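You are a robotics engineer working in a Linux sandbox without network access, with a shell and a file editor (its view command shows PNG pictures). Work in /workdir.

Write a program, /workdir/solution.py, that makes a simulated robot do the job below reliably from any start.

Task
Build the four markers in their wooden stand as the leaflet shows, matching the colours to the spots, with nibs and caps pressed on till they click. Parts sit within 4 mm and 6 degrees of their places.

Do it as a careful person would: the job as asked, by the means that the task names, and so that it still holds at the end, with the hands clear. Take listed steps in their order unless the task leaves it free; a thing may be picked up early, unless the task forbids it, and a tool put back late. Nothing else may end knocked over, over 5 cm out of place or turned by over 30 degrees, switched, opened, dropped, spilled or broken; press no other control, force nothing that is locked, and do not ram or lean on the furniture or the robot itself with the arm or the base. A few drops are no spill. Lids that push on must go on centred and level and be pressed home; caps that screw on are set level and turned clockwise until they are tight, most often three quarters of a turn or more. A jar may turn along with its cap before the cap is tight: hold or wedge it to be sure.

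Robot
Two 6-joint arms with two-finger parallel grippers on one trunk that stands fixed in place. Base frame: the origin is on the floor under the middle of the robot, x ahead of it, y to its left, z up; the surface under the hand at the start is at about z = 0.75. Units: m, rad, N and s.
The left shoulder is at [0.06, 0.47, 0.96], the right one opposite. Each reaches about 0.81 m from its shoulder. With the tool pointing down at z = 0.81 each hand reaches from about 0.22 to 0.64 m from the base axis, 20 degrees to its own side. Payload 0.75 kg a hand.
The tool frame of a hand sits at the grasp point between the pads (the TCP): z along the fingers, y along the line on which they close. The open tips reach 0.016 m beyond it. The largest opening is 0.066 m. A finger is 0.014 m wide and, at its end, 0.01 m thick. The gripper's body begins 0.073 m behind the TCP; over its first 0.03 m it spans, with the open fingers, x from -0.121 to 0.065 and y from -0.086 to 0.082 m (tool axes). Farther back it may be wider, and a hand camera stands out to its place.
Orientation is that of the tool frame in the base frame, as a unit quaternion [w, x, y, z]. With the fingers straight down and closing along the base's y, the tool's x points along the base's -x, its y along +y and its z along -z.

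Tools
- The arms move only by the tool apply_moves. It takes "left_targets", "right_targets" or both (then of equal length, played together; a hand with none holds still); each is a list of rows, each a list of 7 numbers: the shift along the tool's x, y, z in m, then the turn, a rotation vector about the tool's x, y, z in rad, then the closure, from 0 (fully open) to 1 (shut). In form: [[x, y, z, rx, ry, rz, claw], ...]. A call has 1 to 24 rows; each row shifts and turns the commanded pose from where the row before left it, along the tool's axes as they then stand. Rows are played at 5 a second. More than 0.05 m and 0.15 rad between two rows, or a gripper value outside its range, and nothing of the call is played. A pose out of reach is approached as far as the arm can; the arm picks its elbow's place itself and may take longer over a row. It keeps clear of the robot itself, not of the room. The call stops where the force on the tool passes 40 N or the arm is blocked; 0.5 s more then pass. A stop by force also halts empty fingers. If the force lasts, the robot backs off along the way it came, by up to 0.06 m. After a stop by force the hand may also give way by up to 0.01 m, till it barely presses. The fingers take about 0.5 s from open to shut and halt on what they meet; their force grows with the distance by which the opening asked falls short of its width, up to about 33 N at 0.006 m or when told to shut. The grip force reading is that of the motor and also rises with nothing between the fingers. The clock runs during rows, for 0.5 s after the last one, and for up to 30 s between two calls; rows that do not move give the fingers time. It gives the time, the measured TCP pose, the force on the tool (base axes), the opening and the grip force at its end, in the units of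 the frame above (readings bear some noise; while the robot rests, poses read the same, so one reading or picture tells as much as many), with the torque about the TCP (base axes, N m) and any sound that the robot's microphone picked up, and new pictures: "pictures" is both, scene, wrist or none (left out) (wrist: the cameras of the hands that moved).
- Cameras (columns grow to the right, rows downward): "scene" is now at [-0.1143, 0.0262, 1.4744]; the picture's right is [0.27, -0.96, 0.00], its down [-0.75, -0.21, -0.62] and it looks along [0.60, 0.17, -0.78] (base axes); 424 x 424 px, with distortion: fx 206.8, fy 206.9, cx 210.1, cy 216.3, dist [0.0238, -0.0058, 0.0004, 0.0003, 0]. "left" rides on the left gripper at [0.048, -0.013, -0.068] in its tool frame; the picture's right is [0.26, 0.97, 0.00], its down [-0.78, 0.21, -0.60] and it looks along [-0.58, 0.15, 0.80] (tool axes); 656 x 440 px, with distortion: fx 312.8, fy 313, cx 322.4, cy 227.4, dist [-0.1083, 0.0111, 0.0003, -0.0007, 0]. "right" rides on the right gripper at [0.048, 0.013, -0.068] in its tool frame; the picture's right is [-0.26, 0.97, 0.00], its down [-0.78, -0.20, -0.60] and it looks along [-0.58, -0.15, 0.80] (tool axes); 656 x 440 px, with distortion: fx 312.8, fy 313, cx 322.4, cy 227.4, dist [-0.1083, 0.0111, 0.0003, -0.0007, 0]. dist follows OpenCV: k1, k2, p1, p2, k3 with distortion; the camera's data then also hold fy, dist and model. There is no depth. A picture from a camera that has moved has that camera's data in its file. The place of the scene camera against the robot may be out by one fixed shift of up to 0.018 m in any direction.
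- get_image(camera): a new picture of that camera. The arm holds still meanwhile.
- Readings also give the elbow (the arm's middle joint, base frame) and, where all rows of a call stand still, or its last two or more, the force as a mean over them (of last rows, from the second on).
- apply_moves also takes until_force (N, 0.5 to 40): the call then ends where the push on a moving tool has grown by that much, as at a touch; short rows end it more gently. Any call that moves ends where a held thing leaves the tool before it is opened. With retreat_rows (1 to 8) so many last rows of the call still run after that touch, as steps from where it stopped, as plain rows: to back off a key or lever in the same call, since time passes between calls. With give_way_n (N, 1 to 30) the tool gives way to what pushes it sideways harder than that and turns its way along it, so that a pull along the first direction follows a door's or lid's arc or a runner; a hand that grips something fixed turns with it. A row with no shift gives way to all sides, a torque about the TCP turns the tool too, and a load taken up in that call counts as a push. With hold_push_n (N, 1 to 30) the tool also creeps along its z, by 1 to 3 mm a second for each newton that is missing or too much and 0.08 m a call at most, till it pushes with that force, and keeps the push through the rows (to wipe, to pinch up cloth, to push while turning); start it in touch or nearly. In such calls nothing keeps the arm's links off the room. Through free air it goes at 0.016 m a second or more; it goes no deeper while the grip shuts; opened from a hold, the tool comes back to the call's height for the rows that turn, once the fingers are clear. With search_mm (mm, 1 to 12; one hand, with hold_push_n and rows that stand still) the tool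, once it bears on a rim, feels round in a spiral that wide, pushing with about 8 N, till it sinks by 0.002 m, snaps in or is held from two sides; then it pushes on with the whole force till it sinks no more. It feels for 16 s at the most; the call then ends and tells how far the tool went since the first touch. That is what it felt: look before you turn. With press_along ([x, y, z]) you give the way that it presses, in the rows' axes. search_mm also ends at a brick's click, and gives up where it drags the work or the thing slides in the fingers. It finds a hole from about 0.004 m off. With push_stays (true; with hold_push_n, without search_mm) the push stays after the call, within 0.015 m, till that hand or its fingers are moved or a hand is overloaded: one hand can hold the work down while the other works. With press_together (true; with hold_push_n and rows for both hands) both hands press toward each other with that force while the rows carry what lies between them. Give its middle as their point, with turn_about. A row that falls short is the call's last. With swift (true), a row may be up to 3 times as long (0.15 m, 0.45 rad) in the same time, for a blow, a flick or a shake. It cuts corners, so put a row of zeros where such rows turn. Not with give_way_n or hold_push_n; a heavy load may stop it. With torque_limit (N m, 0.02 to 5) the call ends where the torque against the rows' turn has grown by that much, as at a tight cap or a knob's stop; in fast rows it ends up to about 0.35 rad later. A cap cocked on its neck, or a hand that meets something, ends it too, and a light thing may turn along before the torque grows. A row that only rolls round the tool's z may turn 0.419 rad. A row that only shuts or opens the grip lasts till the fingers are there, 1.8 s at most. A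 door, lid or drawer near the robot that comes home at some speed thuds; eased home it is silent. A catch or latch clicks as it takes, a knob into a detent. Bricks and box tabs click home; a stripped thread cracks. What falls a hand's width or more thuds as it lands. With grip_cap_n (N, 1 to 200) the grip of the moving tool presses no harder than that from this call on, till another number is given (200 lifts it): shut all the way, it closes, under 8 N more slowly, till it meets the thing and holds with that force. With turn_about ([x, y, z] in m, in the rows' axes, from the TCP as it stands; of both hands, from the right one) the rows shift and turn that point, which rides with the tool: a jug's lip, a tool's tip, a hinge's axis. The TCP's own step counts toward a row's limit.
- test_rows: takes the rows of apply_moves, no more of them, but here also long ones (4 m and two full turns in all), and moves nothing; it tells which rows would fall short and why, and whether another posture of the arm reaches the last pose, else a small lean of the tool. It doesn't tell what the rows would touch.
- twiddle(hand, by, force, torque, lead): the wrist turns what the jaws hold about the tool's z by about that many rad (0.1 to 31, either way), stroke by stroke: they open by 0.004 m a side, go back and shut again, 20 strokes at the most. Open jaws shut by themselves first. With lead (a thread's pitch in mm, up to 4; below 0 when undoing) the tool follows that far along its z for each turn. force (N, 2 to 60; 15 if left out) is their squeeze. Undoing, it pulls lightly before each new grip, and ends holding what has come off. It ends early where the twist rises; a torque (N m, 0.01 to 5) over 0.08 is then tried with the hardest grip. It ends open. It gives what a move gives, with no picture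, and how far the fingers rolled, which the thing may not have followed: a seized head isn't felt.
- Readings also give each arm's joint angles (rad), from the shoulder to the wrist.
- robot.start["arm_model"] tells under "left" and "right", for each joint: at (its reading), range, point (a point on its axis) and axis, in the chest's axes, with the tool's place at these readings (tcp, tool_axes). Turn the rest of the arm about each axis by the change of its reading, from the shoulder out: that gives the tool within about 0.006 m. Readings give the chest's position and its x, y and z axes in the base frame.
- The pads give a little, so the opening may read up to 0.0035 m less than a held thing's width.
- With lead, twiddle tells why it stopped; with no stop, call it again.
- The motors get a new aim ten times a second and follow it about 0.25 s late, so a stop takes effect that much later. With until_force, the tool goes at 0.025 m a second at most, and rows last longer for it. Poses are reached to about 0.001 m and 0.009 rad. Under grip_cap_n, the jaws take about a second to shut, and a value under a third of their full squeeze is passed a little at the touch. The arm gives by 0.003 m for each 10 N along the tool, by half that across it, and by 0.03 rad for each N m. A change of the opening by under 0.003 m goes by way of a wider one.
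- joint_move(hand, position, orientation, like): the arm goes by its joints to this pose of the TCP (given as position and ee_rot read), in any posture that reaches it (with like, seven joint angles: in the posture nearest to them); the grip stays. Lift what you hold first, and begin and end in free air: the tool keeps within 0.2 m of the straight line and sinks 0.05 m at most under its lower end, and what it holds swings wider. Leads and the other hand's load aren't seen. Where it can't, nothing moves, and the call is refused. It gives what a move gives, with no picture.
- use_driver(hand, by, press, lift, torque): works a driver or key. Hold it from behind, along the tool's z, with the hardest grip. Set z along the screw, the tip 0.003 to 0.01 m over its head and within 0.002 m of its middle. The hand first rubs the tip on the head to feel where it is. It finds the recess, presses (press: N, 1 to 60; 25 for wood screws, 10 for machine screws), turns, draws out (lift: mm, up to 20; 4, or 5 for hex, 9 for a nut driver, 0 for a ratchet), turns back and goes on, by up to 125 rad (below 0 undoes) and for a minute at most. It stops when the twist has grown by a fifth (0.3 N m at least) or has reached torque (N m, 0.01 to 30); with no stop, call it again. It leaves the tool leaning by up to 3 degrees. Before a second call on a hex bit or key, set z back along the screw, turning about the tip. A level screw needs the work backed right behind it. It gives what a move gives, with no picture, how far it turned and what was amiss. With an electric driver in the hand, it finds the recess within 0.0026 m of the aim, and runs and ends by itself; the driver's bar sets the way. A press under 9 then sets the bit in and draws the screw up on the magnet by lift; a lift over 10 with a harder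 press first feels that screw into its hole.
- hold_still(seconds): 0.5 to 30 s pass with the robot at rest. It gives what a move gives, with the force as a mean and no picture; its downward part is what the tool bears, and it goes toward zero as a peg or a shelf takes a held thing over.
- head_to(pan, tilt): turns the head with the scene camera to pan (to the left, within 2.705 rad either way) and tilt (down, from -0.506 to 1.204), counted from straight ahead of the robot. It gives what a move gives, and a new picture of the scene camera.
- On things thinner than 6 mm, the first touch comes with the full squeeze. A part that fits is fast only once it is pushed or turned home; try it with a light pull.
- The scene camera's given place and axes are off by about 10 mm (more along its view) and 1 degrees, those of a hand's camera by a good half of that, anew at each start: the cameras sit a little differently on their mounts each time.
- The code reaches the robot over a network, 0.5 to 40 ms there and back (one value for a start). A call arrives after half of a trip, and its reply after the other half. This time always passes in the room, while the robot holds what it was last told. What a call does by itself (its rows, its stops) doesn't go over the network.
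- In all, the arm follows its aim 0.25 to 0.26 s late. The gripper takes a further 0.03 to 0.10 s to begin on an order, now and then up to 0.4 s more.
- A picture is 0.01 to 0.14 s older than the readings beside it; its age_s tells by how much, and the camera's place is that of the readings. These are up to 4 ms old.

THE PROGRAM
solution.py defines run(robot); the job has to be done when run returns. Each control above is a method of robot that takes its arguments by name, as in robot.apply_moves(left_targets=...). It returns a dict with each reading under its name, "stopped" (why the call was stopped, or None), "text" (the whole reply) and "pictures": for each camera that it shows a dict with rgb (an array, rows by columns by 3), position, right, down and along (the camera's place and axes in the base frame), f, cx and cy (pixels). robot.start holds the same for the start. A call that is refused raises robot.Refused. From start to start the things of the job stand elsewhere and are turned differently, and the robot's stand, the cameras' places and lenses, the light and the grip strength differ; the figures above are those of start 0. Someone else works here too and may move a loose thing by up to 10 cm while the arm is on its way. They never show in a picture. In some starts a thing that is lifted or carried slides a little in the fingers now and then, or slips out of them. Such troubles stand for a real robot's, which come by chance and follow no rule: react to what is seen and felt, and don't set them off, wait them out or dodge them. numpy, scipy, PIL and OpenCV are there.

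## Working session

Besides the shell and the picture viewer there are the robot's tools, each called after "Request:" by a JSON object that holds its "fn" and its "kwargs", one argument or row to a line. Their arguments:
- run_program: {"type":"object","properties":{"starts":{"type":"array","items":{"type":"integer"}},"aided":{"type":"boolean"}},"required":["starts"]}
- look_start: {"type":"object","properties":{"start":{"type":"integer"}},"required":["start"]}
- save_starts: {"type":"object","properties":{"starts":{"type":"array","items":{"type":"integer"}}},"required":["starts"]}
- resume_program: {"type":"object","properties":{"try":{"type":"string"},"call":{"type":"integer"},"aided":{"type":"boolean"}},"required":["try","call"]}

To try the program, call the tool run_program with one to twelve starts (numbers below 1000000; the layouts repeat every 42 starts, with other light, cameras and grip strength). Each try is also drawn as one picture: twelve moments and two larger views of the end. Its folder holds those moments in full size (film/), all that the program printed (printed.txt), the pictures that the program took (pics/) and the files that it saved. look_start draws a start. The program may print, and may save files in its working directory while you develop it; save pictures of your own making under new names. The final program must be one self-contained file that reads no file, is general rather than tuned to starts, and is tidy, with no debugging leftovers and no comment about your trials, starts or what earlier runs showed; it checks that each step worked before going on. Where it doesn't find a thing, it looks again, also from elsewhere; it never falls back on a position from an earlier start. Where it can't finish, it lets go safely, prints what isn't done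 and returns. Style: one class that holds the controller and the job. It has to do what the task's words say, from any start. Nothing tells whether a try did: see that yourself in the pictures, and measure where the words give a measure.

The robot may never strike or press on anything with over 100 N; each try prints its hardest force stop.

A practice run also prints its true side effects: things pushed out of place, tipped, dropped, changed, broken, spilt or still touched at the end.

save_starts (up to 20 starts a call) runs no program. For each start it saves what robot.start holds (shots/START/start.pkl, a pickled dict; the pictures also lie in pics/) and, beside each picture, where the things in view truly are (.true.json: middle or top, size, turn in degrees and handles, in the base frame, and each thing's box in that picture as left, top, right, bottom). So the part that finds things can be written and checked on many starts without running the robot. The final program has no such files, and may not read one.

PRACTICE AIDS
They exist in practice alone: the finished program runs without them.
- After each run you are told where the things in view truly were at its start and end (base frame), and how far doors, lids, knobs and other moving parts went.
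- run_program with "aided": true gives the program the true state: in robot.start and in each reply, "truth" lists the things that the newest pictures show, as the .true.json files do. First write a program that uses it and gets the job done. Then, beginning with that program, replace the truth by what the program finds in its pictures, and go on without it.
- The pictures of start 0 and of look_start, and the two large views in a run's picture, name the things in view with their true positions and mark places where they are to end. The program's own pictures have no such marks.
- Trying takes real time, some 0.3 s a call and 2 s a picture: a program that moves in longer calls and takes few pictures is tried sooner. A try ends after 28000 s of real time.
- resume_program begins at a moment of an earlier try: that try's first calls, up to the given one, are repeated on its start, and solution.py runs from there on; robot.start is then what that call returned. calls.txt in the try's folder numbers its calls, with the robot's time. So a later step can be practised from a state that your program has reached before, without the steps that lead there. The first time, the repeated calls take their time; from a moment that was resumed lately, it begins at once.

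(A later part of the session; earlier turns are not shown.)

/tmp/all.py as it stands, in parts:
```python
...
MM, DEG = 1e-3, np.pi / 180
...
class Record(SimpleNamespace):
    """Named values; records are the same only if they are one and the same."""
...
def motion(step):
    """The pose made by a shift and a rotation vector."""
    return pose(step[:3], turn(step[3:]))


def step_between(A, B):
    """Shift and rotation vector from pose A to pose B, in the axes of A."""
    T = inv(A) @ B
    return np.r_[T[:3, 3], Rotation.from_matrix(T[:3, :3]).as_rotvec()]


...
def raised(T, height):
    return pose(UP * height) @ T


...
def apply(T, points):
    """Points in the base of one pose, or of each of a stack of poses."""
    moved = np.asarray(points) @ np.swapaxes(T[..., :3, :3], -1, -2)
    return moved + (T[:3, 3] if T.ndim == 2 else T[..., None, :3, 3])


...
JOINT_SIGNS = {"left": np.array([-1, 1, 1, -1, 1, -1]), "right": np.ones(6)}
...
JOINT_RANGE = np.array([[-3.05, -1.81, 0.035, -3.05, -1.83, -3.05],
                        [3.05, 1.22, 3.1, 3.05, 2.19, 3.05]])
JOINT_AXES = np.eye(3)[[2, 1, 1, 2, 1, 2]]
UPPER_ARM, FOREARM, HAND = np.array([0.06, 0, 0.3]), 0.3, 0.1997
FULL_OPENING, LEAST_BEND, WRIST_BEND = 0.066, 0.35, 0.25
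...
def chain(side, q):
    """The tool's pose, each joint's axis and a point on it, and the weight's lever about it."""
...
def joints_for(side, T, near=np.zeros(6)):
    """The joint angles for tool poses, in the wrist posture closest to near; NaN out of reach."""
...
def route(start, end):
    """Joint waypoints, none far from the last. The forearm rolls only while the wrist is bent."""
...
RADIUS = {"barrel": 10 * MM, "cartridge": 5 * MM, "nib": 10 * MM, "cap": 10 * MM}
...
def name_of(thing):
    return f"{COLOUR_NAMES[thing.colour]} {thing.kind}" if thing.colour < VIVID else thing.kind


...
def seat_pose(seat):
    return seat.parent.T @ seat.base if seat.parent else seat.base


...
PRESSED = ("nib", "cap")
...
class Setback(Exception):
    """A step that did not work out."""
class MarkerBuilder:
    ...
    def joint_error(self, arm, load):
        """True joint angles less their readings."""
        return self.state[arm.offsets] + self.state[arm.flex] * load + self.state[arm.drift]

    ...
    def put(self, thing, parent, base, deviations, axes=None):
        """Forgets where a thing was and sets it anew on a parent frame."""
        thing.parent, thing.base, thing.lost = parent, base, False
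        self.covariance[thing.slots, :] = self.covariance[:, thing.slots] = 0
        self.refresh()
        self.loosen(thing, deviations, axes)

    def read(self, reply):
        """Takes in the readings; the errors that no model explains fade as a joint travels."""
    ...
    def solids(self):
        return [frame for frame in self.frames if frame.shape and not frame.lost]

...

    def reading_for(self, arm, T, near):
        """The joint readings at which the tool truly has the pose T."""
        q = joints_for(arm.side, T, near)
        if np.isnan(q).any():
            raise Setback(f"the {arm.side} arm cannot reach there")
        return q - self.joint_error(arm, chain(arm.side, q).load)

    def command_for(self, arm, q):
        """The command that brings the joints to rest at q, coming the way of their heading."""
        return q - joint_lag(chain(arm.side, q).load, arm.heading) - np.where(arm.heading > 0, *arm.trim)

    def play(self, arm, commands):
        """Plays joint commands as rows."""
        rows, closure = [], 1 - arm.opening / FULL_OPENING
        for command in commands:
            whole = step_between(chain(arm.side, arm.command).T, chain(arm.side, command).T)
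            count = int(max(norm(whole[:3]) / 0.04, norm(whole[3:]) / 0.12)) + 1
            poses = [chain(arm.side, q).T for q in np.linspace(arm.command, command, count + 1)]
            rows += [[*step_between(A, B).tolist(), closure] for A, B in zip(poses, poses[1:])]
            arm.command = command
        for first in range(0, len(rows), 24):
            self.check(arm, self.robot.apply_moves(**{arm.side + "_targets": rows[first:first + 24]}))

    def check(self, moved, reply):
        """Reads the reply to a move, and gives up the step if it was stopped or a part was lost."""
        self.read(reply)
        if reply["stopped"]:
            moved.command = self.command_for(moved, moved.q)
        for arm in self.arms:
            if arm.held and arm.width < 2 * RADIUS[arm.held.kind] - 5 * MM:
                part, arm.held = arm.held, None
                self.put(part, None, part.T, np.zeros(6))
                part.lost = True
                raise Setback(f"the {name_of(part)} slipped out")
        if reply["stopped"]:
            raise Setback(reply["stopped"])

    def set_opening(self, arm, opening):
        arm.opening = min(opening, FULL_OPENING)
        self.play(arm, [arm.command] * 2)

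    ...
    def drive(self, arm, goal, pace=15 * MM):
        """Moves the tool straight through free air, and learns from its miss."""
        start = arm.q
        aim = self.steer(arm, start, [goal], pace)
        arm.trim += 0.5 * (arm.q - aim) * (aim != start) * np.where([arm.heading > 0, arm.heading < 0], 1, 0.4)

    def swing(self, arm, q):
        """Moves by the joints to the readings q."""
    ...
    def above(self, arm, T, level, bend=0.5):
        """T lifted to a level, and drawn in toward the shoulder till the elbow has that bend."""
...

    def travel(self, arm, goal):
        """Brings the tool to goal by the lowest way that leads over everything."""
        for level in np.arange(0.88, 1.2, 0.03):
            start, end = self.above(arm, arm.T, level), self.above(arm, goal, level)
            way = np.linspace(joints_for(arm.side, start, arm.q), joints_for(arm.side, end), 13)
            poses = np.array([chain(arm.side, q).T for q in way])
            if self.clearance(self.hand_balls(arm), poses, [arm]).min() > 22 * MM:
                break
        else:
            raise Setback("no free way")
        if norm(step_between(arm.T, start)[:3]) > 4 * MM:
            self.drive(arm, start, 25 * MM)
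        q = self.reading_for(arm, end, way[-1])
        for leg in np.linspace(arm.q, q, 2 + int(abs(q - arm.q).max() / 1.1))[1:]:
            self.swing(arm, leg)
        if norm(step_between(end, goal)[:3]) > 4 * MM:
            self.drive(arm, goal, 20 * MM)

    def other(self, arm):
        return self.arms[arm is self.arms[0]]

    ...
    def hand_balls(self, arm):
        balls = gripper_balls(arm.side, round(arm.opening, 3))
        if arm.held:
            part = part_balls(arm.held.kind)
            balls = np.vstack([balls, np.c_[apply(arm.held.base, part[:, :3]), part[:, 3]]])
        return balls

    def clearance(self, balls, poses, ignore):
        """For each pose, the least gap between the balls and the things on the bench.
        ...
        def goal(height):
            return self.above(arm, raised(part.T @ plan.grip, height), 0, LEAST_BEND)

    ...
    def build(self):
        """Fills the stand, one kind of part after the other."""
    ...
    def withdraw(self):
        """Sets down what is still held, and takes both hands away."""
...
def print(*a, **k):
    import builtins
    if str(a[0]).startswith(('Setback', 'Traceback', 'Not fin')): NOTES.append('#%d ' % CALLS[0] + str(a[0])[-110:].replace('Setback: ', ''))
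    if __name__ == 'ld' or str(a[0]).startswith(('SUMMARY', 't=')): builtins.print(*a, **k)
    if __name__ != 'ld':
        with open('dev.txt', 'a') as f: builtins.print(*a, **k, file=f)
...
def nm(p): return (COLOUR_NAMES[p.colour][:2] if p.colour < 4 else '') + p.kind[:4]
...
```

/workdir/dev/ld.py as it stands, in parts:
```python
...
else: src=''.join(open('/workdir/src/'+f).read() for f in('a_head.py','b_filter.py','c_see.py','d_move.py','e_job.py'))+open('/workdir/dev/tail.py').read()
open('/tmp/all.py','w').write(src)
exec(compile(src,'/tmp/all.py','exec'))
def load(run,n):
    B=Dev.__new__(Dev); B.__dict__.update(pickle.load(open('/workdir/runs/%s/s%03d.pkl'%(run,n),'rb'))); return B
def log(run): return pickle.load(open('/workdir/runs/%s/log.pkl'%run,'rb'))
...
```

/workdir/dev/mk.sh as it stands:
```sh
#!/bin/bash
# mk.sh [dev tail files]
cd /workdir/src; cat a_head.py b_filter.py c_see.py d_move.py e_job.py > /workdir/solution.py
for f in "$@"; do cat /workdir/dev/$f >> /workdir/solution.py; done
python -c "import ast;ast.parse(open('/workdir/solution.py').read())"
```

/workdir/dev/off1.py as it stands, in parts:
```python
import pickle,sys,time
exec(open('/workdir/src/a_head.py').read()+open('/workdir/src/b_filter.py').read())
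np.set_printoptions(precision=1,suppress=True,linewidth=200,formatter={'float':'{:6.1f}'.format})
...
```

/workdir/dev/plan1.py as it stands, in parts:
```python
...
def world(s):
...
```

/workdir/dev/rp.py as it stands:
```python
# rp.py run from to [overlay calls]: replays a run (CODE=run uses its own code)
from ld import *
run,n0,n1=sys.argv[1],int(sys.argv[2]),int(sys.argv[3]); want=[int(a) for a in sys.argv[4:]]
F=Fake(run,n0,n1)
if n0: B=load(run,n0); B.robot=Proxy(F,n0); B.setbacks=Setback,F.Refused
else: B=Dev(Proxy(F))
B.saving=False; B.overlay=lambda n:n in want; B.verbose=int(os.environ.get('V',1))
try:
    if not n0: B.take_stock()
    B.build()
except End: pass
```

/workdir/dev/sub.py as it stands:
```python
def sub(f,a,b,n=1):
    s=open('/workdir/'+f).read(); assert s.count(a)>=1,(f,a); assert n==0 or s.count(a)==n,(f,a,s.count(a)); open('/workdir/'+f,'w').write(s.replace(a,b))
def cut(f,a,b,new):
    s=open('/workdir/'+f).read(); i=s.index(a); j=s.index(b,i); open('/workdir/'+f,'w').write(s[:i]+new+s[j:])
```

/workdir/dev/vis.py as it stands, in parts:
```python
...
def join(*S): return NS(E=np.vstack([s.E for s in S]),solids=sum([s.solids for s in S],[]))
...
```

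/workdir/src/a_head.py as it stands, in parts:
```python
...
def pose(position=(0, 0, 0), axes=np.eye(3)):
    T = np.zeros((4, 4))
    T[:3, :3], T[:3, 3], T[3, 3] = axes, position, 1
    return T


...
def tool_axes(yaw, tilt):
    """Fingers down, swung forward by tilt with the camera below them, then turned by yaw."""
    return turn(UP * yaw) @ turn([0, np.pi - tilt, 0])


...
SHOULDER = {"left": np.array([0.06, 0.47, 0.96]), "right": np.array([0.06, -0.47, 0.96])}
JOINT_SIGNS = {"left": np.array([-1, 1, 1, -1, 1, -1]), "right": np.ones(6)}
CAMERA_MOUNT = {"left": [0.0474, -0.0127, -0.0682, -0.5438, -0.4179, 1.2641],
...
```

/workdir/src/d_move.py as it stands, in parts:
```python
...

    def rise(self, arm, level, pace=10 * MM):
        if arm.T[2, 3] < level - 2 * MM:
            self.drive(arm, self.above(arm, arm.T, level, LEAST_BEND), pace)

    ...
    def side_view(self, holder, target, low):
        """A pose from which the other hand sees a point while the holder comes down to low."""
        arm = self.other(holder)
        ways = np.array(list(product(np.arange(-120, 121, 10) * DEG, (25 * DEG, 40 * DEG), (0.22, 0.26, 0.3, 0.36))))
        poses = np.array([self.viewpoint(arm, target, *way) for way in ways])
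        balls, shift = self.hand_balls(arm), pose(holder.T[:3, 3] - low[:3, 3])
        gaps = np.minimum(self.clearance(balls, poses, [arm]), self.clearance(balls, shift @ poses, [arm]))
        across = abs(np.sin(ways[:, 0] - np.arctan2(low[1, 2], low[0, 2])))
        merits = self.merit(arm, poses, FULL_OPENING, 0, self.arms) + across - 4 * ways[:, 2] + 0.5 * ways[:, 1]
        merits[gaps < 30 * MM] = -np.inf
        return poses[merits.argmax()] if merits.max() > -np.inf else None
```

```bash
cd /workdir/dev; V=3 O=1 N=9 python rs.py 023_start141 2>&1 | cut -c1-200 | grep -v -E "match (.*cap|nib|.*cart|fing)" | tail -80
```

```text
      match rack least inf True 0.8
      match rack least inf True 0.8
      match rack least inf True 0.8
      match rack least inf True 0.26
      match rack least 0.54 True 0.8
      match stan least inf True 0.23
      match stan least inf True 0.16
      match stan least inf True 0.17
      match stan least 0.66 True 0.23
 #6 look r jump[-12.4 0.5 6.5] RY S? n12 miss []  
      match rack least 0.50 False 0.83
      match stan least inf True 0.32
      match stan least 0.68 True 0.32
 #9 look r jump[-2.5 0.9 -0.2] RY S? n12 miss []  
      match rack least 0.50 False 0.81
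      match stan least inf True 0.84
      match stan least inf True 0.37
      match stan least inf True 0.37
      match stan least inf True 0.37
      match stan least 0.66 True 0.84
 #13 look r jump[-2.1 -0.6 -0.6] RY SY n12 miss []  stan e[-17.2 6.6 -0.0] z0 t0
 #19 look l jump[0.0 0.0 0.0] R? S? n0 miss []  stan e[-17.2 6.6 -0.0] z0 t0
      match orbarr least inf True 0.82
      match orbarr least inf True 0.82
      match orbarr least inf True 0.81
      match orbarr least inf True 0.81
      match orbarr least 0.54 True 0.82
      match pubarr least inf True 0.76
      match pubarr least inf True 0.75
      match pubarr least inf True 0.73
      match pubarr least inf True 0.28
      match pubarr least 0.56 True 0.76
      match grbarr least inf True 0.85
      match grbarr least inf True 0.85
      match grbarr least inf True 0.85
      match grbarr least inf True 0.85
      match grbarr least 0.60 True 0.85
      match blbarr least inf True 0.8
      match blbarr least inf True 0.8
      match blbarr least inf True 0.8
      match blbarr least inf True 0.8
      match blbarr least 0.59 True 0.8
      match stan least inf True 0.89
      match stan least inf True 0.89
      match stan least inf True 0.89
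      match stan least 0.55 True 0.89
      match orbarr least 0.50 False 0.8
      match pubarr least 0.50 False 0.78
      match grbarr least 0.50 False 0.77
      match blbarr least 0.50 False 0.73
 #22 look l jump[-1.0 2.0 -0.9] R? SY n10 miss []  stan e[-1.3 4.0 -0.1] z0 t0
      match stan least 0.50 False 0.88
      match orbarr least 0.50 False 0.77
      match pubarr least 0.50 False None
      match grbarr least 0.50 False 0.79
      match blbarr least 0.50 False None
 #27 look l jump[3.2 -1.2 1.8] R? SY n4 miss []  stan e[0.1 2.0 -0.2] z0 t0
      match rack least 0.50 False 0.89
      match stan least 0.50 False 0.87
      match orbarr least 0.50 False 0.78
      match pubarr least 0.50 False 0.73
      match grbarr least 0.50 False 0.87
      match blbarr least 0.50 False 0.76
 #32 look l jump[-1.3 2.0 -1.3] RY SY n4 miss []  stan e[-1.3 1.6 -0.2] z0 t0
      match stan least 0.50 False 0.89
      match orbarr least 0.50 False 0.69
      match pubarr least 0.50 False 0.84
      match grbarr least 0.50 False 0.71
      match blbarr least 0.50 False 0.69
 #36 look l jump[0.8 0.0 1.2] R? SY n4 miss []  stan e[-1.5 1.5 -0.2] z0 t0
      match rack least 0.50 False 0.8
      match stan least 0.50 False None
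      match orbarr least 0.50 False None
      match grbarr least 0.50 False None
 #39 look l jump[-0.9 -0.4 -0.3] RY S? n11 miss []  stan e[-1.5 1.1 -0.2] z0 t0
023_start141 r:R-sopgbH r:R-sopgbH r:RS-opgb l:- l:S- l:S- l:RS- l:S- l:R- cpu 7
     stan e[-1.5 1.1 -0.2] orbarr e[-0.8 1.7 -0.3] pubarr e[-1.1 1.9 -0.7] grbarr e[-1.2 1.3 0.0] blbarr e[-0.9 1.6 -0.2] orcap e[-2.1 1.4 0.3] sd [0.7 0.7]
```

```bash
cd /workdir/dev; cat q7.py; for n in orange green purple blue; do echo $n; python q7.py 023_start141 "$n barrel" 30 58 | cut -c1-150; done
```

```text
# true offset of the held part's foot from its seat, call by call
from ld import *
run,name,a,b=sys.argv[1],sys.argv[2],int(sys.argv[3]),int(sys.argv[4])
for n,nm_,k,m in log(run):
    if a<=n<=b and nm_!='refused' and m.get('truth'):
        T={t['name']:t for t in m['truth']}
        p=[t for t in m['truth'] if name in t['name']]
        print(n,nm_[:5],[(np.round(np.array(t['centre'])*1000,1).tolist(),t['yaw'],t['tilt']) for t in p+[T.get('marker stand')] if t])
orange
30 joint [([288.0, 229.0, 768.0], -104.0, 0)]
31 apply [([288.0, 229.0, 768.0], -104.0, 0)]
32 get_i [([288.0, 229.0, 768.0], -104.0, 0)]
33 joint [([288.0, 229.0, 768.0], -104.0, 0)]
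34 joint [([288.0, 229.0, 768.0], -104.0, 0)]
35 apply [([288.0, 229.0, 768.0], -104.0, 0)]
36 get_i [([288.0, 229.0, 768.0], -104.0, 0)]
37 joint [([288.0, 229.0, 768.0], -104.0, 0)]
38 apply [([288.0, 229.0, 768.0], -104.0, 0)]
39 get_i [([288.0, 229.0, 768.0], -104.0, 0)]
40 joint [([288.0, 229.0, 768.0], -104.0, 0)]
41 joint [([288.0, 229.0, 768.0], -104.0, 0)]
42 joint [([288.0, 229.0, 768.0], -104.0, 0)]
43 joint [([288.0, 229.0, 768.0], -104.0, 0)]
44 apply [([288.0, 229.0, 768.0], -104.0, 0)]
45 get_i [([288.0, 229.0, 768.0], -104.0, 0)]
46 joint [([288.0, 229.0, 768.0], -104.0, 0)]
47 joint [([288.0, 229.0, 768.0], -104.0, 0)]
48 joint [([288.0, 229.0, 768.0], -104.0, 0)]
49 apply [([288.0, 229.0, 768.0], -104.0, 0)]
50 apply [([288.0, 229.0, 768.0], -104.0, 0)]
51 get_i [([288.0, 229.0, 768.0], -104.0, 0)]
52 apply [([288.0, 229.0, 768.0], -104.0, 0)]
53 get_i [([288.0, 229.0, 768.0], -104.0, 0)]
54 apply [([288.0, 229.0, 768.0], -104.0, 0)]
55 apply [([288.0, 229.0, 768.0], -104.0, 0)]
56 apply [([288.0, 229.0, 768.0], -104.0, 0)]
57 get_i [([288.0, 229.0, 768.0], -104.0, 0)]
58 apply [([288.0, 229.0, 768.0], -104.0, 0)]
green
30 joint [([288.0, 229.0, 768.0], -104.0, 0)]
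31 apply [([288.0, 229.0, 768.0], -104.0, 0)]
32 get_i [([288.0, 229.0, 768.0], -104.0, 0)]
33 joint [([288.0, 229.0, 768.0], -104.0, 0)]
34 joint [([288.0, 229.0, 768.0], -104.0, 0)]
35 apply [([288.0, 229.0, 768.0], -104.0, 0)]
36 get_i [([288.0, 229.0, 768.0], -104.0, 0)]
37 joint [([288.0, 229.0, 768.0], -104.0, 0)]
38 apply [([288.0, 229.0, 768.0], -104.0, 0)]
39 get_i [([288.0, 229.0, 768.0], -104.0, 0)]
40 joint [([288.0, 229.0, 768.0], -104.0, 0)]
41 joint [([288.0, 229.0, 768.0], -104.0, 0)]
42 joint [([288.0, 229.0, 768.0], -104.0, 0)]
43 joint [([288.0, 229.0, 768.0], -104.0, 0)]
44 apply [([288.0, 229.0, 768.0], -104.0, 0)]
45 get_i [([288.0, 229.0, 768.0], -104.0, 0)]
46 joint [([288.0, 229.0, 768.0], -104.0, 0)]
47 joint [([288.0, 229.0, 768.0], -104.0, 0)]
48 joint [([288.0, 229.0, 768.0], -104.0, 0)]
49 apply [([288.0, 229.0, 768.0], -104.0, 0)]
50 apply [([288.0, 229.0, 768.0], -104.0, 0)]
51 get_i [([288.0, 229.0, 768.0], -104.0, 0)]
52 apply [([288.0, 229.0, 768.0], -104.0, 0)]
53 get_i [([288.0, 229.0, 768.0], -104.0, 0)]
54 apply [([288.0, 229.0, 768.0], -104.0, 0)]
55 apply [([288.0, 229.0, 768.0], -104.0, 0)]
56 apply [([288.0, 229.0, 768.0], -104.0, 0)]
57 get_i [([288.0, 229.0, 768.0], -104.0, 0)]
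58 apply [([288.0, 229.0, 768.0], -104.0, 0)]
purple
30 joint [([288.0, 229.0, 768.0], -104.0, 0)]
31 apply [([288.0, 229.0, 768.0], -104.0, 0)]
32 get_i [([288.0, 229.0, 768.0], -104.0, 0)]
33 joint [([288.0, 229.0, 768.0], -104.0, 0)]
34 joint [([288.0, 229.0, 768.0], -104.0, 0)]
35 apply [([288.0, 229.0, 768.0], -104.0, 0)]
36 get_i [([288.0, 229.0, 768.0], -104.0, 0)]
37 joint [([288.0, 229.0, 768.0], -104.0, 0)]
38 apply [([288.0, 229.0, 768.0], -104.0, 0)]
39 get_i [([288.0, 229.0, 768.0], -104.0, 0)]
40 joint [([288.0, 229.0, 768.0], -104.0, 0)]
41 joint [([288.0, 229.0, 768.0], -104.0, 0)]
42 joint [([288.0, 229.0, 768.0], -104.0, 0)]
43 joint [([288.0, 229.0, 768.0], -104.0, 0)]
44 apply [([288.0, 229.0, 768.0], -104.0, 0)]
45 get_i [([288.0, 229.0, 768.0], -104.0, 0)]
46 joint [([288.0, 229.0, 768.0], -104.0, 0)]
47 joint [([288.0, 229.0, 768.0], -104.0, 0)]
48 joint [([288.0, 229.0, 768.0], -104.0, 0)]
49 apply [([288.0, 229.0, 768.0], -104.0, 0)]
50 apply [([288.0, 229.0, 768.0], -104.0, 0)]
51 get_i [([288.0, 229.0, 768.0], -104.0, 0)]
52 apply [([288.0, 229.0, 768.0], -104.0, 0)]
53 get_i [([288.0, 229.0, 768.0], -104.0, 0)]
54 apply [([288.0, 229.0, 768.0], -104.0, 0)]
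55 apply [([288.0, 229.0, 768.0], -104.0, 0)]
56 apply [([288.0, 229.0, 768.0], -104.0, 0)]
57 get_i [([288.0, 229.0, 768.0], -104.0, 0)]
58 apply [([288.0, 229.0, 768.0], -104.0, 0)]
blue
30 joint [([288.0, 229.0, 768.0], -104.0, 0)]
31 apply [([288.0, 229.0, 768.0], -104.0, 0)]
32 get_i [([288.0, 229.0, 768.0], -104.0, 0)]
33 joint [([288.0, 229.0, 768.0], -104.0, 0)]
34 joint [([288.0, 229.0, 768.0], -104.0, 0)]
35 apply [([288.0, 229.0, 768.0], -104.0, 0)]
36 get_i [([288.0, 229.0, 768.0], -104.0, 0)]
37 joint [([288.0, 229.0, 768.0], -104.0, 0)]
38 apply [([288.0, 229.0, 768.0], -104.0, 0)]
39 get_i [([288.0, 229.0, 768.0], -104.0, 0)]
40 joint [([288.0, 229.0, 768.0], -104.0, 0)]
41 joint [([288.0, 229.0, 768.0], -104.0, 0)]
42 joint [([288.0, 229.0, 768.0], -104.0, 0)]
43 joint [([288.0, 229.0, 768.0], -104.0, 0)]
44 apply [([288.0, 229.0, 768.0], -104.0, 0)]
45 get_i [([288.0, 229.0, 768.0], -104.0, 0)]
46 joint [([288.0, 229.0, 768.0], -104.0, 0)]
47 joint [([288.0, 229.0, 768.0], -104.0, 0)]
48 joint [([288.0, 229.0, 768.0], -104.0, 0)]
49 apply [([288.0, 229.0, 768.0], -104.0, 0)]
50 apply [([288.0, 229.0, 768.0], -104.0, 0)]
51 get_i [([288.0, 229.0, 768.0], -104.0, 0)]
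52 apply [([288.0, 229.0, 768.0], -104.0, 0)]
53 get_i [([288.0, 229.0, 768.0], -104.0, 0)]
54 apply [([288.0, 229.0, 768.0], -104.0, 0)]
55 apply [([288.0, 229.0, 768.0], -104.0, 0)]
56 apply [([288.0, 229.0, 768.0], -104.0, 0)]
57 get_i [([288.0, 229.0, 768.0], -104.0, 0)]
58 apply [([288.0, 229.0, 768.0], -104.0, 0)]
```

```bash
cd /workdir/dev; python - <<'E'
from ld import *
L=log('023_start141')
for n,nm_,k,m in L:
    if n in (22,36,39,51,57) and nm_!='refused':
        print(n,[(t['name'][:9],np.round(np.array(t['centre'])*1000).tolist(),t['yaw']) for t in m['truth'] if 'barrel' in t['name']])
B=load('023_start141',45)
for p in B.parts[:4]: print(nm(p),apply(p.T,p.shape.middle)*1000,p.T[:3,2],p.T[:3,0], np.sqrt(np.diag(B.covariance)[p.slots])*1000)
E
CODE=023_start141 V=3 python rp.py 023_start141 0 37 36 2>&1 | grep -E "barr|look" | tail -32 | cut -c1-150
```

```text
22 [('orange ma', [362.0, 425.0, 775.0], -90.0), ('purple ma', [364.0, 516.0, 775.0], -84.0), ('green mar', [357.0, 383.0, 775.0], -94.0), ('blue mark', [362.0, 475.0, 775.0], -90.0)]
36 [('orange ma', [362.0, 425.0, 775.0], -90.0), ('purple ma', [364.0, 516.0, 775.0], -84.0), ('green mar', [357.0, 383.0, 775.0], -94.0), ('blue mark', [362.0, 475.0, 775.0], -90.0)]
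39 [('orange ma', [362.0, 425.0, 775.0], -90.0), ('purple ma', [364.0, 516.0, 775.0], -84.0), ('green mar', [357.0, 383.0, 775.0], -94.0), ('blue mark', [362.0, 475.0, 775.0], -90.0)]
51 [('orange ma', [362.0, 425.0, 775.0], -90.0), ('purple ma', [364.0, 516.0, 775.0], -84.0), ('green mar', [357.0, 383.0, 775.0], -94.0), ('blue mark', [362.0, 475.0, 775.0], -90.0)]
57 [('orange ma', [362.0, 425.0, 775.0], -90.0), ('purple ma', [366.0, 516.0, 804.0], -85.0), ('green mar', [357.0, 383.0, 775.0], -94.0), ('blue mark', [362.0, 475.0, 775.0], -90.0)]
orbarr [368.8 440.2 766.3] [1.0 -0.0 0.0] [0.0 1.0 0.0] [4.0 2.3 1.9 18.9 40.1 22.0]
pubarr [363.7 517.6 774.7] [1.0 0.1 0.0] [-0.1 1.0 0.0] [1.2 2.8 1.4 21.1 9.9 23.6]
grbarr [362.8 395.7 766.9] [1.0 -0.1 0.0] [0.1 1.0 0.0] [3.5 2.2 1.6 18.8 34.8 21.9]
blbarr [365.8 478.3 765.9] [1.0 -0.0 0.0] [0.0 1.0 -0.0] [1.0 2.8 1.3 21.5 9.4 23.9]
 #6 look r jump[-12.4 0.5 6.5] RY S? n12 miss []  
 #9 look r jump[-2.5 0.9 -0.2] RY S? n12 miss []  
 #13 look r jump[-2.1 -0.6 -0.6] RY SY n12 miss []  stan e[-17.2 6.6 -0.0] z0 t0
 #19 look l jump[0.0 0.0 0.0] R? S? n0 miss []  stan e[-17.2 6.6 -0.0] z0 t0
 #22 look l jump[2.2 5.4 -1.4] R? SY n6 miss []  stan e[-0.7 4.0 -0.1] z0 t0
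 #27 look l jump[4.3 -0.3 2.6] R? SY n2 miss []  stan e[1.6 2.8 -0.2] z0 t0
 #32 look l jump[-1.8 1.6 -1.2] RY SY n0 miss []  stan e[-0.0 2.1 -0.2] z0 t0
 #36 look l jump[1.0 -0.9 0.8] R? SY n0 miss []  stan e[-0.7 1.7 -0.2] z0 t0
      match orbarr least inf True 0.73
      match orbarr least inf True 0.73
      match orbarr least inf True 0.74
      match orbarr least inf True 0.28
      match orbarr least 0.56 True 0.73
      match pubarr least inf True 0.82
      match pubarr least inf True 0.84
      match pubarr least inf True 0.82
      match pubarr least inf True 0.83
      match pubarr least 0.53 True 0.84
      match grbarr least inf True 0.76
      match grbarr least inf True 0.75
      match grbarr least inf True 0.75
      match grbarr least inf True 0.75
      match grbarr least 0.55 True 0.76
      match blbarr least inf True 0.68
      match blbarr least inf True 0.68
      match blbarr least inf True 0.68
      match blbarr least inf True 0.68
      match blbarr least 0.53 True 0.68
```

```bash
cd /workdir/dev; nproc; python - <<'E'
from ld import *
L=log('023_start141')
for n,nm_,k,m in L:
    if n in (119,) and nm_!='refused': print(m['text'])
lay=pickle.load(open('/workdir/lay.pkl','rb'))
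print(type(lay))
k=list(lay)[0] if isinstance(lay,dict) else 0
print([ (t['name'],t['centre'],t['size']) for t in (lay[k].values() if isinstance(lay[k],dict) else lay[k]) if 'tray' in t['name'] or 'barrel' in t['name']])
E
cat plan1.py
```

```text
2
t: 170.0
left_position: [0.3588, 0.0628, 0.8835]
left_ee_rot: [0.323, 0.18, 0.88, -0.299]
left_force: [7.8, -7.8, -6.1]
left_ft_torque: [0.05, 0.02, -0.04]
left_width: 0.0191
left_grasp_force: 22.3
left_joint angles: [0.93, 0.304, 0.0, 2.1, 3.047, 0.173, -2.517]
left_elbow: [0.1457, 0.3533, 1.2279]
left hand out of reach, approached as far as the arm can: row 17 (row 17: joint 4 at its end (1 is at the shoulder); short by 0.012 m and 0.052 rad)
right_position: [0.2559, 0.0093, 0.896]
right_ee_rot: [0.248, -0.662, 0.667, 0.232]
right_force: [-2.8, -6.6, 1.5]
right_ft_torque: [-0.03, 0.12, 0.08]
right_width: 0.0659
right_grasp_force: 0.0
right_joint angles: [1.072, 0.337, 0.0, 1.855, 0.771, 0.422, -1.122]
right_elbow: [0.1338, -0.3334, 1.2226]
left joints allow a turn about the tool's z of: [0.524, -5.585]
chest position: [0.0001, -0.0001, 0.9599]
chest axes: [[1.0, 0.0, 0.0], [0.0, 1.0, 0.0], [0.0, 0.0, 1.0]]
head pan, tilt: [0.166, 1.054]
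<class 'dict'>
[('orange marker barrel', [0.462, 0.368, 0.775], [0.02, 0.02, 0.088]), ('purple marker barrel', [0.462, 0.473, 0.775], [0.02, 0.02, 0.088]), ('green marker barrel', [0.46, 0.325, 0.775], [0.02, 0.02, 0.088]), ('blue marker barrel', [0.464, 0.409, 0.775], [0.02, 0.02, 0.088])]
from ld import *
LAY=pickle.load(open('/workdir/lay.pkl','rb'))
SD=float(os.environ.get('SD',0)); rng=np.random.default_rng(int(os.environ.get('SEED',0)))
def world(s):
    B=MarkerBuilder(Record(Refused=KeyError,start=pickle.load(open(f'/workdir/shots/{s}/start.pkl','rb')))); T={t['name']:truth_pose(t) for t in LAY[s]}
    nb=np.array([truth_pose(t)[:2,3] for t in LAY[s] if t['name'].endswith('nib')])
    B.add_kit(); B.put(B.stand,None,pose(rng.normal(0,SD,3)*[1,1,0])@T['marker stand'],np.zeros(6)); B.put(B.rack,None,pose([nb[0,0],nb[:,1].min()+.075,.75]),np.zeros(6))
    for c in range(4): B.put(B.parts[c],None,T[COLOUR_NAMES[c]+' marker barrel'],np.zeros(6))
    for kind,cols in dict(cap=(0,1,2,3),cartridge=(1,3,0,2)).items():
        for p,c in zip([p for p in B.parts if p.kind==kind],cols): p.colour=c
    B.hole_colours=(0,1,2,3)
    barrels=np.array([apply(p.T,p.shape.middle) for p in B.parts[:4]])
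    B.tray=B.add_frame("tray",None,pose([*barrels[:,:2].mean(0),TABLE]),np.zeros(6),wooden_block(55,np.ptp(barrels[:,1])/2/MM+35,15)); B.refresh()
    corner=apply(B.stand.T,[[x,y,0] for x in(-.11,.11) for y in(-.037,.037)])[:,0].max()
    B.leaflet=B.add_frame('leaflet',None,pose([max(corner+.005,nb[0,0]+.1),.1,TABLE])@motion([0,0,0,0,.53,0]),np.zeros(6),SHAPES['leaflet']); B.refresh()
    return B
if __name__=='__main__':
  for s in map(int,sys.argv[1:]):
    B=world(s); out=[]; t0=time.time()
    for kind in("barrel","cartridge","nib","cap"):
        out.append('|'); n=0
        while B.open_holes(kind) and n<9:
            n+=1
            try: p=B.next_move(kind)
            except Setback: out.append('NOPLAN'); break
            seat=p.seat; arm=p.arm
            B.put(p.part,seat.parent,seat.base,np.zeros(6)); p.part.hole=seat.hole
            arm.q=joints_for(arm.side,B.above(arm,raised(p.end,seat.entry+.03),0)); B.refresh()
            v=B.side_view(arm,seat_pose(seat)[:3,3]+(seat.entry+.01)*UP,p.end)
            t='%s%.0f'%(arm.side[0],np.arccos(-p.grip[2,2])/DEG)
            if seat.hole is None: t+='>'+('R' if seat.parent else 'S' if seat.base[2,2]>.5 else 'L')
            if p.merit<.3: t+=':%.1f'%p.merit
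            if v is None: t+='!V'
            else:
                a=abs(np.sin(np.arctan2(v[1,2],v[0,2])-np.arctan2(p.end[1,2],p.end[0,2])))
                if a<.7: t+='v%.1f'%a
            out.append(t)
    print('%2d'%s,' '.join(out),'%.0fs'%(time.time()-t0),flush=True)
```

```bash
cd /workdir/dev; python - <<'E'
from sub import *
cut('src/d_move.py','    def reading_for(','    def command_for(','''    def reading_for(self, arm, T, near):
        """The joint readings at which the tool truly has the pose T."""
        q = joints_for(arm.side, T, near)
        if np.isnan(q).any():
            raise Setback(f"the {arm.side} arm cannot reach there")
        return np.clip(q - self.joint_error(arm, chain(arm.side, q).load), *JOINT_RANGE)

''')
cut('src/d_move.py','    def play(','    def set_opening(','''    def play(self, arm, commands):
        """Plays joint commands as rows."""
        stops = [arm.command]
        for command in commands:
            change = abs(command - stops[-1])
            count = int(max(change.sum() / 0.14, change @ JOINT_LEVERS / 0.048)) + 1
            stops += list(np.linspace(stops[-1], command, count + 1)[1:])
        for first in range(0, len(stops) - 1, 24):
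            poses = [chain(arm.side, q).T for q in stops[first:first + 25]]
            rows = [[*step_between(A, B).tolist(), 1 - arm.opening / FULL_OPENING] for A, B in zip(poses, poses[1:])]
            self.check(arm, poses[-1], self.robot.apply_moves(**{arm.side + "_targets": rows}))

    def check(self, moved, commanded, reply):
        """Reads the reply to a move, and gives up the step if it fell short or a part was lost."""
        self.read(reply)
        trouble = reply["stopped"] or ("out of reach" in reply["text"] and f"the {moved.side} arm fell short")
        moved.command = moved.q if trouble else joints_for(moved.side, commanded, moved.q)
        for arm in self.arms:
            if arm.held and arm.width < 2 * RADIUS[arm.held.kind] - 5 * MM:
                part, arm.held = arm.held, None
                self.put(part, None, part.T, np.zeros(6))
                part.lost = True
                raise Setback(f"the {name_of(part)} slipped out")
        if trouble:
            raise Setback(trouble)

''')
sub('src/d_move.py','''        else:
            arm.command = command
            self.check(arm, reply)
''','''        else:
            self.check(arm, T, reply)
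''')
sub('src/d_move.py','''        arm.trim += 0.5 * (arm.q - aim) * (aim != start) * np.where([arm.heading > 0, arm.heading < 0], 1, 0.4)
''','''        miss = np.clip(arm.q - aim, -0.02, 0.02) * (aim != start)
        arm.trim += 0.5 * miss * np.where([arm.heading > 0, arm.heading < 0], 1, 0.4)
''')
cut('src/d_move.py','    def travel(','    def other(','''    def travel(self, arm, goal):
        """Brings the tool to goal by the lowest way that leads over everything."""
        for level in np.arange(0.88, 1.2, 0.03):
            start, end = self.above(arm, arm.T, level), self.above(arm, goal, level)
            first, last = joints_for(arm.side, start, arm.q), joints_for(arm.side, end, joints_for(arm.side, goal))
            stops = [first, *route(first, last)]
            poses = np.array([chain(arm.side, q).T for a, b in zip(stops, stops[1:]) for q in np.linspace(a, b, 10)])
            if self.clearance(self.hand_balls(arm), poses, [arm]).min() > 22 * MM:
                break
        else:
            raise Setback("no free way")
        if norm(step_between(arm.T, start)[:3]) > 4 * MM:
            self.drive(arm, start, 25 * MM)
        for q in route(arm.q, self.reading_for(arm, end, last)):
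            self.swing(arm, q)
        if norm(step_between(end, goal)[:3]) > 4 * MM:
            self.drive(arm, goal, 20 * MM)

''')
sub('src/a_head.py','UPPER_ARM, FOREARM, HAND =','JOINT_LEVERS = np.array([0.81, 0.81, 0.5, 0.2, 0.2, 0])\nUPPER_ARM, FOREARM, HAND =')
E
cat > dry.py <<'E'
# kinematic dry run of the whole build on true layouts: reports near-singular passes, range trouble, clearances
import plan1, ld
from plan1 import *
ld.joint_lag=lambda load,heading:np.zeros(6)
class Kin:
    class Refused(Exception): pass
    def __init__(s,B): s.B=B; s.q={a.side:a.q.copy() for a in B.arms}; s.w={a.side:.066 for a in B.arms}; s.notes=[]; s.n=0; s.rows=0; s.gap=1
    def reply(s,heard=None):
        s.n+=1
        r=dict(stopped=None,text='',heard=heard)
        for k in s.q: r[k+'_joint angles']=np.insert(s.q[k]*JOINT_SIGNS[k],2,0); r[k+'_width']=s.w[k]
        return r
    def note(s,t):
        fr=[f.name for f in traceback.extract_stack() if f.filename=='/tmp/all.py' and f.name not in('play','steer','drive','build','move','swing')]
        t='%s:%s'%(t,'/'.join(fr))
        if t.split(' ')[0] not in [x.split(' ')[0] for x in s.notes[-1:]]: s.notes.append(t)
    def apply_moves(s,**k):
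        (key,rows),=k.items(); side=key.split('_')[0]; B=s.B; arm=B.arms[side=='right']; q=s.q[side]; T=chain(side,q).T; b=9; q0=q; ps=[]
        for r in rows:
            assert norm(r[:3])<=.05 and norm(r[3:6])<=.15
            T=T@motion(r[:6]); n=joints_for(side,T,q); s.rows+=1; ps.append(T)
            if np.isnan(n).any() or (n<JOINT_RANGE[0]-1e-6).any() or (n>JOINT_RANGE[1]+1e-6).any(): s.note('RANGE %s'%np.round(n,2).tolist())
            if abs(n-q).max()>1e-4: b=min(b,abs(n[4]))
            q=n
        if b<.08: s.note('sing %.2f dq4 %.1f'%(b,q[3]-q0[3]))
        s.q[side]=q; s.w[side]=(1-rows[-1][6])*.066 or 2*RADIUS[B.job.part.kind]
        heard=None
        if arm.held and B.job.seat.hole is not None and arm.held.kind in PRESSED and B.lowering and (T@arm.held.base)[2,3]<seat_pose(B.job.seat)[2,3]: heard='snap'
        if not B.lowering:
            g=B.clearance(B.hand_balls(arm),np.array(ps),[arm,B.job.part,B.job.seat.parent,B.rack,B.tray]).min()
            if g<0: s.note('GAP %.0f'%(g*1000))
        return s.reply(heard)
    def joint_move(s,hand,position,orientation,like):
        q=np.delete(like,2)*JOINT_SIGNS[hand]; a=s.q[hand]
        if a[4]*q[4]<0 and abs(a[3]-q[3])>.3 and min(abs(a[4]),abs(q[4]))>.05: s.note('cross')
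        if (q<JOINT_RANGE[0]).any() or (q>JOINT_RANGE[1]).any(): s.note('JRANGE')
        s.q[hand]=q; return s.reply()
class Dry(MarkerBuilder):
    lowering=0
    def look(s,arm):
        for p in s.parts: p.seen=True
    def move(s,plan): s.job=plan; s.moves+=1; super().move(plan)
    def lower(s,plan):
        s.lowering=1
        try: super().lower(plan)
        finally: s.lowering=0
if __name__=='__main__':
  for s in map(int,sys.argv[1:]):
    B=world(s); B.__class__=Dry; B.moves=0; B.calibrated=True; R=B.robot=Kin(B); B.setbacks=Setback,; t0=time.time()
    for a in B.arms: a.command=a.q
    B.job=Record(part=None,seat=Record(parent=None))
    try: B.build(); B.withdraw()
    except Setback as e: R.notes.append(str(e))
    print(s,'moves',B.moves,'calls',R.n,'rows',R.rows,'%.0fs'%(time.time()-t0),R.notes,flush=True)
E
python dry.py 15 1 0 2>&1 | cut -c1-900
```

```text
Setback: no free way
Setback: no free way
Setback: no free way
Setback: no free way
Setback: no free way
Setback: no free way
Setback: no free way
Setback: no free way
Setback: no free way
Setback: no free way
Setback: no free way
Setback: no free way
Setback: no free way
Setback: no free way
Setback: no free way
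Setback: no free way
Setback: no free way
Setback: no free way
Setback: no free way
Setback: no free way
Setback: no free way
Setback: no free way
Setback: no free way
Setback: no free way
Setback: no free way
15 moves 45 calls 674 rows 2721 22s ['GAP -10:line_up', 'too many setbacks']
1 moves 16 calls 451 rows 1600 14s ['GAP -10:line_up', 'sing 0.07 dq4 0.7:line_up/travel', 'GAP -10:line_up', 'sing 0.06 dq4 -0.8:pick/travel', 'GAP -10:line_up']
0 moves 16 calls 432 rows 1491 13s ['GAP -2:line_up']
```

```bash
cd /workdir/dev; python - <<'E'
from sub import *
sub('dev/dry.py','[arm,B.job.part,B.job.seat.parent,B.rack,B.tray]','[arm,B.job.part,B.job.seat.parent,B.rack,B.tray]+[p for p in B.parts if p.hole is not None and p.hole==B.job.seat.hole]')
sub('dev/dry.py','seat=Record(parent=None)','seat=Record(parent=None,hole=None)')
E
cat > /tmp/t1.py <<'E'
import sys; sys.path.insert(0,'/workdir/dev')
from dry import *
np.set_printoptions(precision=2,formatter={'float':'{:.2f}'.format})
class D(Dry):
    def travel(self,arm,goal):
        try: super().travel(arm,goal)
        except Setback:
            print(arm.side,arm.held and nm(arm.held),'q',arm.q,'goal',joints_for(arm.side,goal),goal[:3,3],[f.name for f in traceback.extract_stack()][-4:])
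            for level in np.arange(0.88, 1.2, 0.06):
                start, end = self.above(arm, arm.T, level), self.above(arm, goal, level)
                first, last = joints_for(arm.side, start, arm.q), joints_for(arm.side, end, joints_for(arm.side, goal))
                stops = [first, *route(first, last)]
                poses = np.array([chain(arm.side, q).T for a, b in zip(stops, stops[1:]) for q in np.linspace(a, b, 10)])
                g=self.clearance(self.hand_balls(arm), poses, [arm]); k=g.argmin(); print(level,g.min(),k,len(g),poses[k][:3,3],first,last)
            raise SystemExit
B=world(int(sys.argv[1])); B.__class__=D; B.moves=0; B.calibrated=True; R=B.robot=Kin(B); B.setbacks=Setback,
for a in B.arms: a.command=a.q
B.job=Record(part=None,seat=Record(parent=None,hole=None)); B.build()
E
python /tmp/t1.py 15
```

```text
right None q [-0.37 -0.47 2.04 0.01 1.38 -0.07] goal [1.66 0.72 0.82 -0.68 1.43 1.35] [0.13 0.11 1.00] ['move', 'move', 'line_up', 'travel']
0.88 -0.039409561109279 17 20 [0.25 0.06 1.02] [-0.37 -0.47 2.04 0.01 1.38 -0.07] [1.66 0.72 0.82 -0.68 1.43 1.35]
0.94 -0.039409561109279 17 20 [0.25 0.06 1.02] [-0.37 -0.47 2.04 0.01 1.38 -0.07] [1.66 0.72 0.82 -0.68 1.43 1.35]
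0.9999999999999999 -0.039409561109279 17 20 [0.25 0.06 1.02] [-0.37 -0.47 2.04 0.01 1.38 -0.07] [1.66 0.72 0.82 -0.68 1.43 1.35]
1.0599999999999998 -0.051750531719731 15 20 [0.34 -0.01 1.09] [-0.37 -0.47 2.04 0.01 1.38 -0.07] [1.66 0.79 0.50 -0.67 1.62 1.19]
1.1199999999999997 -0.030573521649286575 16 20 [0.29 -0.00 1.14] [-0.37 -0.45 1.82 0.01 1.57 -0.07] [1.66 0.65 0.55 -0.68 1.70 1.13]
1.1799999999999997 0.0025378070796021933 17 20 [0.24 -0.01 1.19] [-0.37 -0.39 1.57 0.01 1.77 -0.06] [1.66 0.54 0.51 -0.69 1.80 1.04]
```

```bash
cd /workdir/dev; python - <<'E'
from sub import *
cut('src/d_move.py','    def travel(','    def rise(','''    def free_way(self, arm, goal):
        """The lowest way to goal that leads over everything, or None."""
        for level in np.arange(0.88, 1.2, 0.03):
            start, end = self.above(arm, arm.T, level), self.above(arm, goal, level)
            first, last = joints_for(arm.side, start, arm.q), joints_for(arm.side, end, joints_for(arm.side, goal))
            stops = [first, *route(first, last)]
            poses = np.array([chain(arm.side, q).T for a, b in zip(stops, stops[1:]) for q in np.linspace(a, b, 10)])
            if self.clearance(self.hand_balls(arm), poses, [arm]).min() > 22 * MM:
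                return Record(start=start, end=end, joints=last)
        return None

    def travel(self, arm, goal):
        """Lifts the tool, swings it over by the joints, and lowers it to goal."""
        way = self.free_way(arm, goal)
        if way is None:
            raise Setback(f"the {arm.side} arm has no free way")
        if norm(step_between(arm.T, way.start)[:3]) > 4 * MM:
            self.drive(arm, way.start, 25 * MM)
        for q in route(arm.q, self.reading_for(arm, way.end, way.joints)):
            self.swing(arm, q)
        if norm(step_between(way.end, goal)[:3]) > 4 * MM:
            self.drive(arm, goal, 20 * MM)

    def other(self, arm):
        return self.arms[arm is self.arms[0]]

    def park(self, arm):
        """Takes an arm out of the way to its own side, and the other arm too if that bars its way."""
        if arm.T[1, 3] / PARKED[arm.side][1, 3] < 0.9:
            if self.free_way(arm, PARKED[arm.side]) is None:
                self.travel(self.other(arm), PARKED[self.other(arm).side])
            self.travel(arm, PARKED[arm.side])

''')
sub('src/d_move.py','''        merits[gaps < 30 * MM] = -np.inf
        return poses[merits.argmax()] if merits.max() > -np.inf else None
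''','''        likely = [k for k in np.argsort(-merits) if merits[k] > -np.inf and gaps[k] > 30 * MM]
        return next((poses[k] for k in likely[:30] if self.free_way(arm, poses[k])), None)
''')
sub('src/a_head.py','JOINT_SIGNS =','''PARKED = {side: pose([0.3, 0.56 * sign, 1.06], tool_axes(0.3 * sign, 0.2)) for side, sign in (("left", 1), ("right", -1))}
JOINT_SIGNS =''')
E
(python dry.py $(seq 0 2 41) > /tmp/d0.txt 2>&1 &) ; python dry.py $(seq 1 2 41) > /tmp/d1.txt 2>&1; sleep 20; cat /tmp/d0.txt /tmp/d1.txt | uniq | cut -c1-400
```

```text
0 moves 16 calls 432 rows 1491 15s ['GAP -2:line_up']
2 moves 16 calls 420 rows 1413 14s []
4 moves 16 calls 460 rows 1734 15s []
6 moves 19 calls 499 rows 1705 25s ['GAP -3:line_up', 'sing 0.00 dq4 0.9:line_up/travel']
8 moves 16 calls 445 rows 1630 15s []
10 moves 16 calls 494 rows 1967 16s []
12 moves 16 calls 450 rows 1640 15s []
14 moves 20 calls 550 rows 2037 43s []
16 moves 17 calls 482 rows 1794 16s ['sing 0.03 dq4 -0.9:line_up/travel']
18 moves 16 calls 449 rows 1694 15s []
20 moves 16 calls 458 rows 1557 15s []
22 moves 16 calls 421 rows 1464 16s []
24 moves 17 calls 476 rows 1649 22s []
26 moves 16 calls 441 rows 1490 14s ['GAP -1:line_up']
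28 moves 16 calls 456 rows 1567 14s []
30 moves 17 calls 504 rows 2006 19s []
32 moves 17 calls 460 rows 1540 21s []
34 moves 17 calls 496 rows 1817 24s []
36 moves 16 calls 455 rows 1739 20s []
38 moves 18 calls 485 rows 1703 23s ['GAP -1:line_up']
40 moves 17 calls 506 rows 2002 21s []
1 moves 16 calls 451 rows 1600 16s ['sing 0.07 dq4 0.7:line_up/travel']
3 moves 16 calls 480 rows 1793 15s []
5 moves 16 calls 456 rows 1722 16s []
7 moves 16 calls 478 rows 1817 16s []
9 moves 16 calls 436 rows 1451 15s []
11 moves 16 calls 454 rows 1630 15s []
13 moves 16 calls 433 rows 1473 14s []
15 moves 16 calls 471 rows 1742 16s []
17 moves 17 calls 480 rows 1659 18s ['sing 0.03 dq4 1.3:line_up/travel']
19 moves 16 calls 466 rows 1802 18s []
21 moves 16 calls 442 rows 1554 14s []
23 moves 16 calls 463 rows 1589 13s ['GAP -3:pick']
25 moves 16 calls 458 rows 1672 16s []
27 moves 19 calls 527 rows 1809 29s ['GAP -4:line_up']
29 moves 16 calls 488 rows 1882 17s ['sing 0.08 dq4 0.5:line_up']
31 moves 17 calls 474 rows 1748 17s []
33 moves 16 calls 499 rows 2180 19s ['sing 0.07 dq4 -1.4:pick/travel']
35 moves 17 calls 479 rows 1719 30s ['sing 0.01 dq4 -0.2:line_up/travel']
37 moves 17 calls 467 rows 1597 21s []
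39 moves 24 calls 637 rows 2291 75s ['GAP -3:line_up', 'sing 0.05 dq4 -0.7:line_up/travel']
41 moves 18 calls 511 rows 1945 29s []
```

```bash
cd /workdir/dev; python - <<'E'
from sub import *
sub('dev/dry.py',"s.note('sing %.2f dq4 %.1f'%(b,q[3]-q0[3]))","s.note('sing %.2f dq4 %.1f %s z%.2f-%.2f'%(b,q[3]-q0[3],nm(arm.held) if arm.held else 'empty',chain(side,q0).T[2,3],T[2,3]))")
sub('dev/dry.py',"if g<0: s.note('GAP %.0f'%(g*1000))","""if g<0:
                S=B.solids(); bad=[nm(t) for t in S if t.parent is not arm and B.clearance(B.hand_balls(arm),np.array(ps),[x for x in S if x is not t]).min()<=g+1e-6]
                s.note('GAP %.0f %s>%s m%.2f'%(g*1000,nm(B.job.part),bad,B.job.merit))""")
E
(python dry.py 0 6 16 26 38 1 17 > /tmp/d0.txt 2>&1 &) ; python dry.py 23 27 29 33 35 39 > /tmp/d1.txt 2>&1; sleep 2; cat /tmp/d0.txt /tmp/d1.txt | uniq | cut -c1-400
```

```text
0 moves 16 calls 432 rows 1491 14s ["GAP -2 orbarr>['pubarr'] m0.86:line_up"]
6 moves 19 calls 499 rows 1705 27s ["GAP -3 grbarr>['blbarr'] m0.77:line_up", 'sing 0.00 dq4 0.9 nib z0.94-0.91:line_up/travel']
16 moves 17 calls 482 rows 1794 15s ['sing 0.03 dq4 -0.9 nib z0.97-0.94:line_up/travel']
26 moves 16 calls 441 rows 1490 13s ["GAP -1 grbarr>['blbarr'] m0.47:line_up"]
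38 moves 18 calls 485 rows 1703 22s ["GAP -1 pubarr>['grbarr'] m0.56:line_up"]
1 moves 16 calls 451 rows 1600 18s ['sing 0.07 dq4 0.7 nib z0.97-0.94:line_up/travel']
17 moves 17 calls 480 rows 1659 17s ['sing 0.03 dq4 1.3 pubarr z1.00-0.94:line_up/travel']
23 moves 16 calls 463 rows 1589 14s ["GAP -3 blcap>['orcap'] m1.57:pick"]
27 moves 19 calls 527 rows 1809 27s ["GAP -4 blcart>['palm'] m1.49:line_up"]
29 moves 16 calls 488 rows 1882 15s ['sing 0.08 dq4 0.5 nib z0.94-0.90:line_up']
33 moves 16 calls 499 rows 2180 18s ['sing 0.07 dq4 -1.4 empty z0.92-0.96:pick/travel']
35 moves 17 calls 479 rows 1719 27s ['sing 0.01 dq4 -0.2 nib z0.80-0.90:line_up/travel']
39 moves 24 calls 637 rows 2291 65s ["GAP -3 grbarr>['pubarr'] m0.75:line_up", 'sing 0.05 dq4 -0.7 nib z0.80-0.94:line_up/travel']
```

```bash
cd /workdir/dev; cat > x4.py <<'E'
RESUME=None
def main(B):
    B.verbose=2
    arm=B.arms[1]
    B.swing(arm, joints_for(arm.side, B.above(arm, arm.T, 1.05)))
    for side in (0,0.01,0.025,0.05,0.09):
        mid=chain('right',np.array([0.1,0.15,2.2,np.pi/2,side,-np.pi/2])).T
        a,b=raised(mid,.05),raised(mid,-.05)
        print('SUMMARY',side,'z',b[2,3])
        try:
            B.travel(arm,a); q0=arm.q.copy()
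            for g in (b,a):
                B.drive(arm,g,.02)
                print('SUMMARY  ',np.round(arm.q,2).tolist(),np.round(arm.command,2).tolist(),step_between(g,arm.T)[:3]*1000,step_between(g,arm.T)[3:]/DEG)
        except B.setbacks as e: print('SUMMARY setback',e)
E
python - <<'E'
from ld import *
print(chain('right',np.array([0.1,0.15,2.2,np.pi/2,0,-np.pi/2])).T[:3,3]*1000)
E
./mk.sh tail.py x4.py
```

```text
[517.4 -424.1 896.5]
```

```bash
cd /workdir/dev; sed -i 's/0.1,0.15,2.2/0.1,-0.2,2.25/' x4.py; ./mk.sh tail.py x4.py; python - <<'E'
from ld import *
print(chain('right',np.array([0.1,-.2,2.25,np.pi/2,0,-np.pi/2])).T[:3,3]*1000)
E
```

```text
[500.4 -425.8 1035.5]
```

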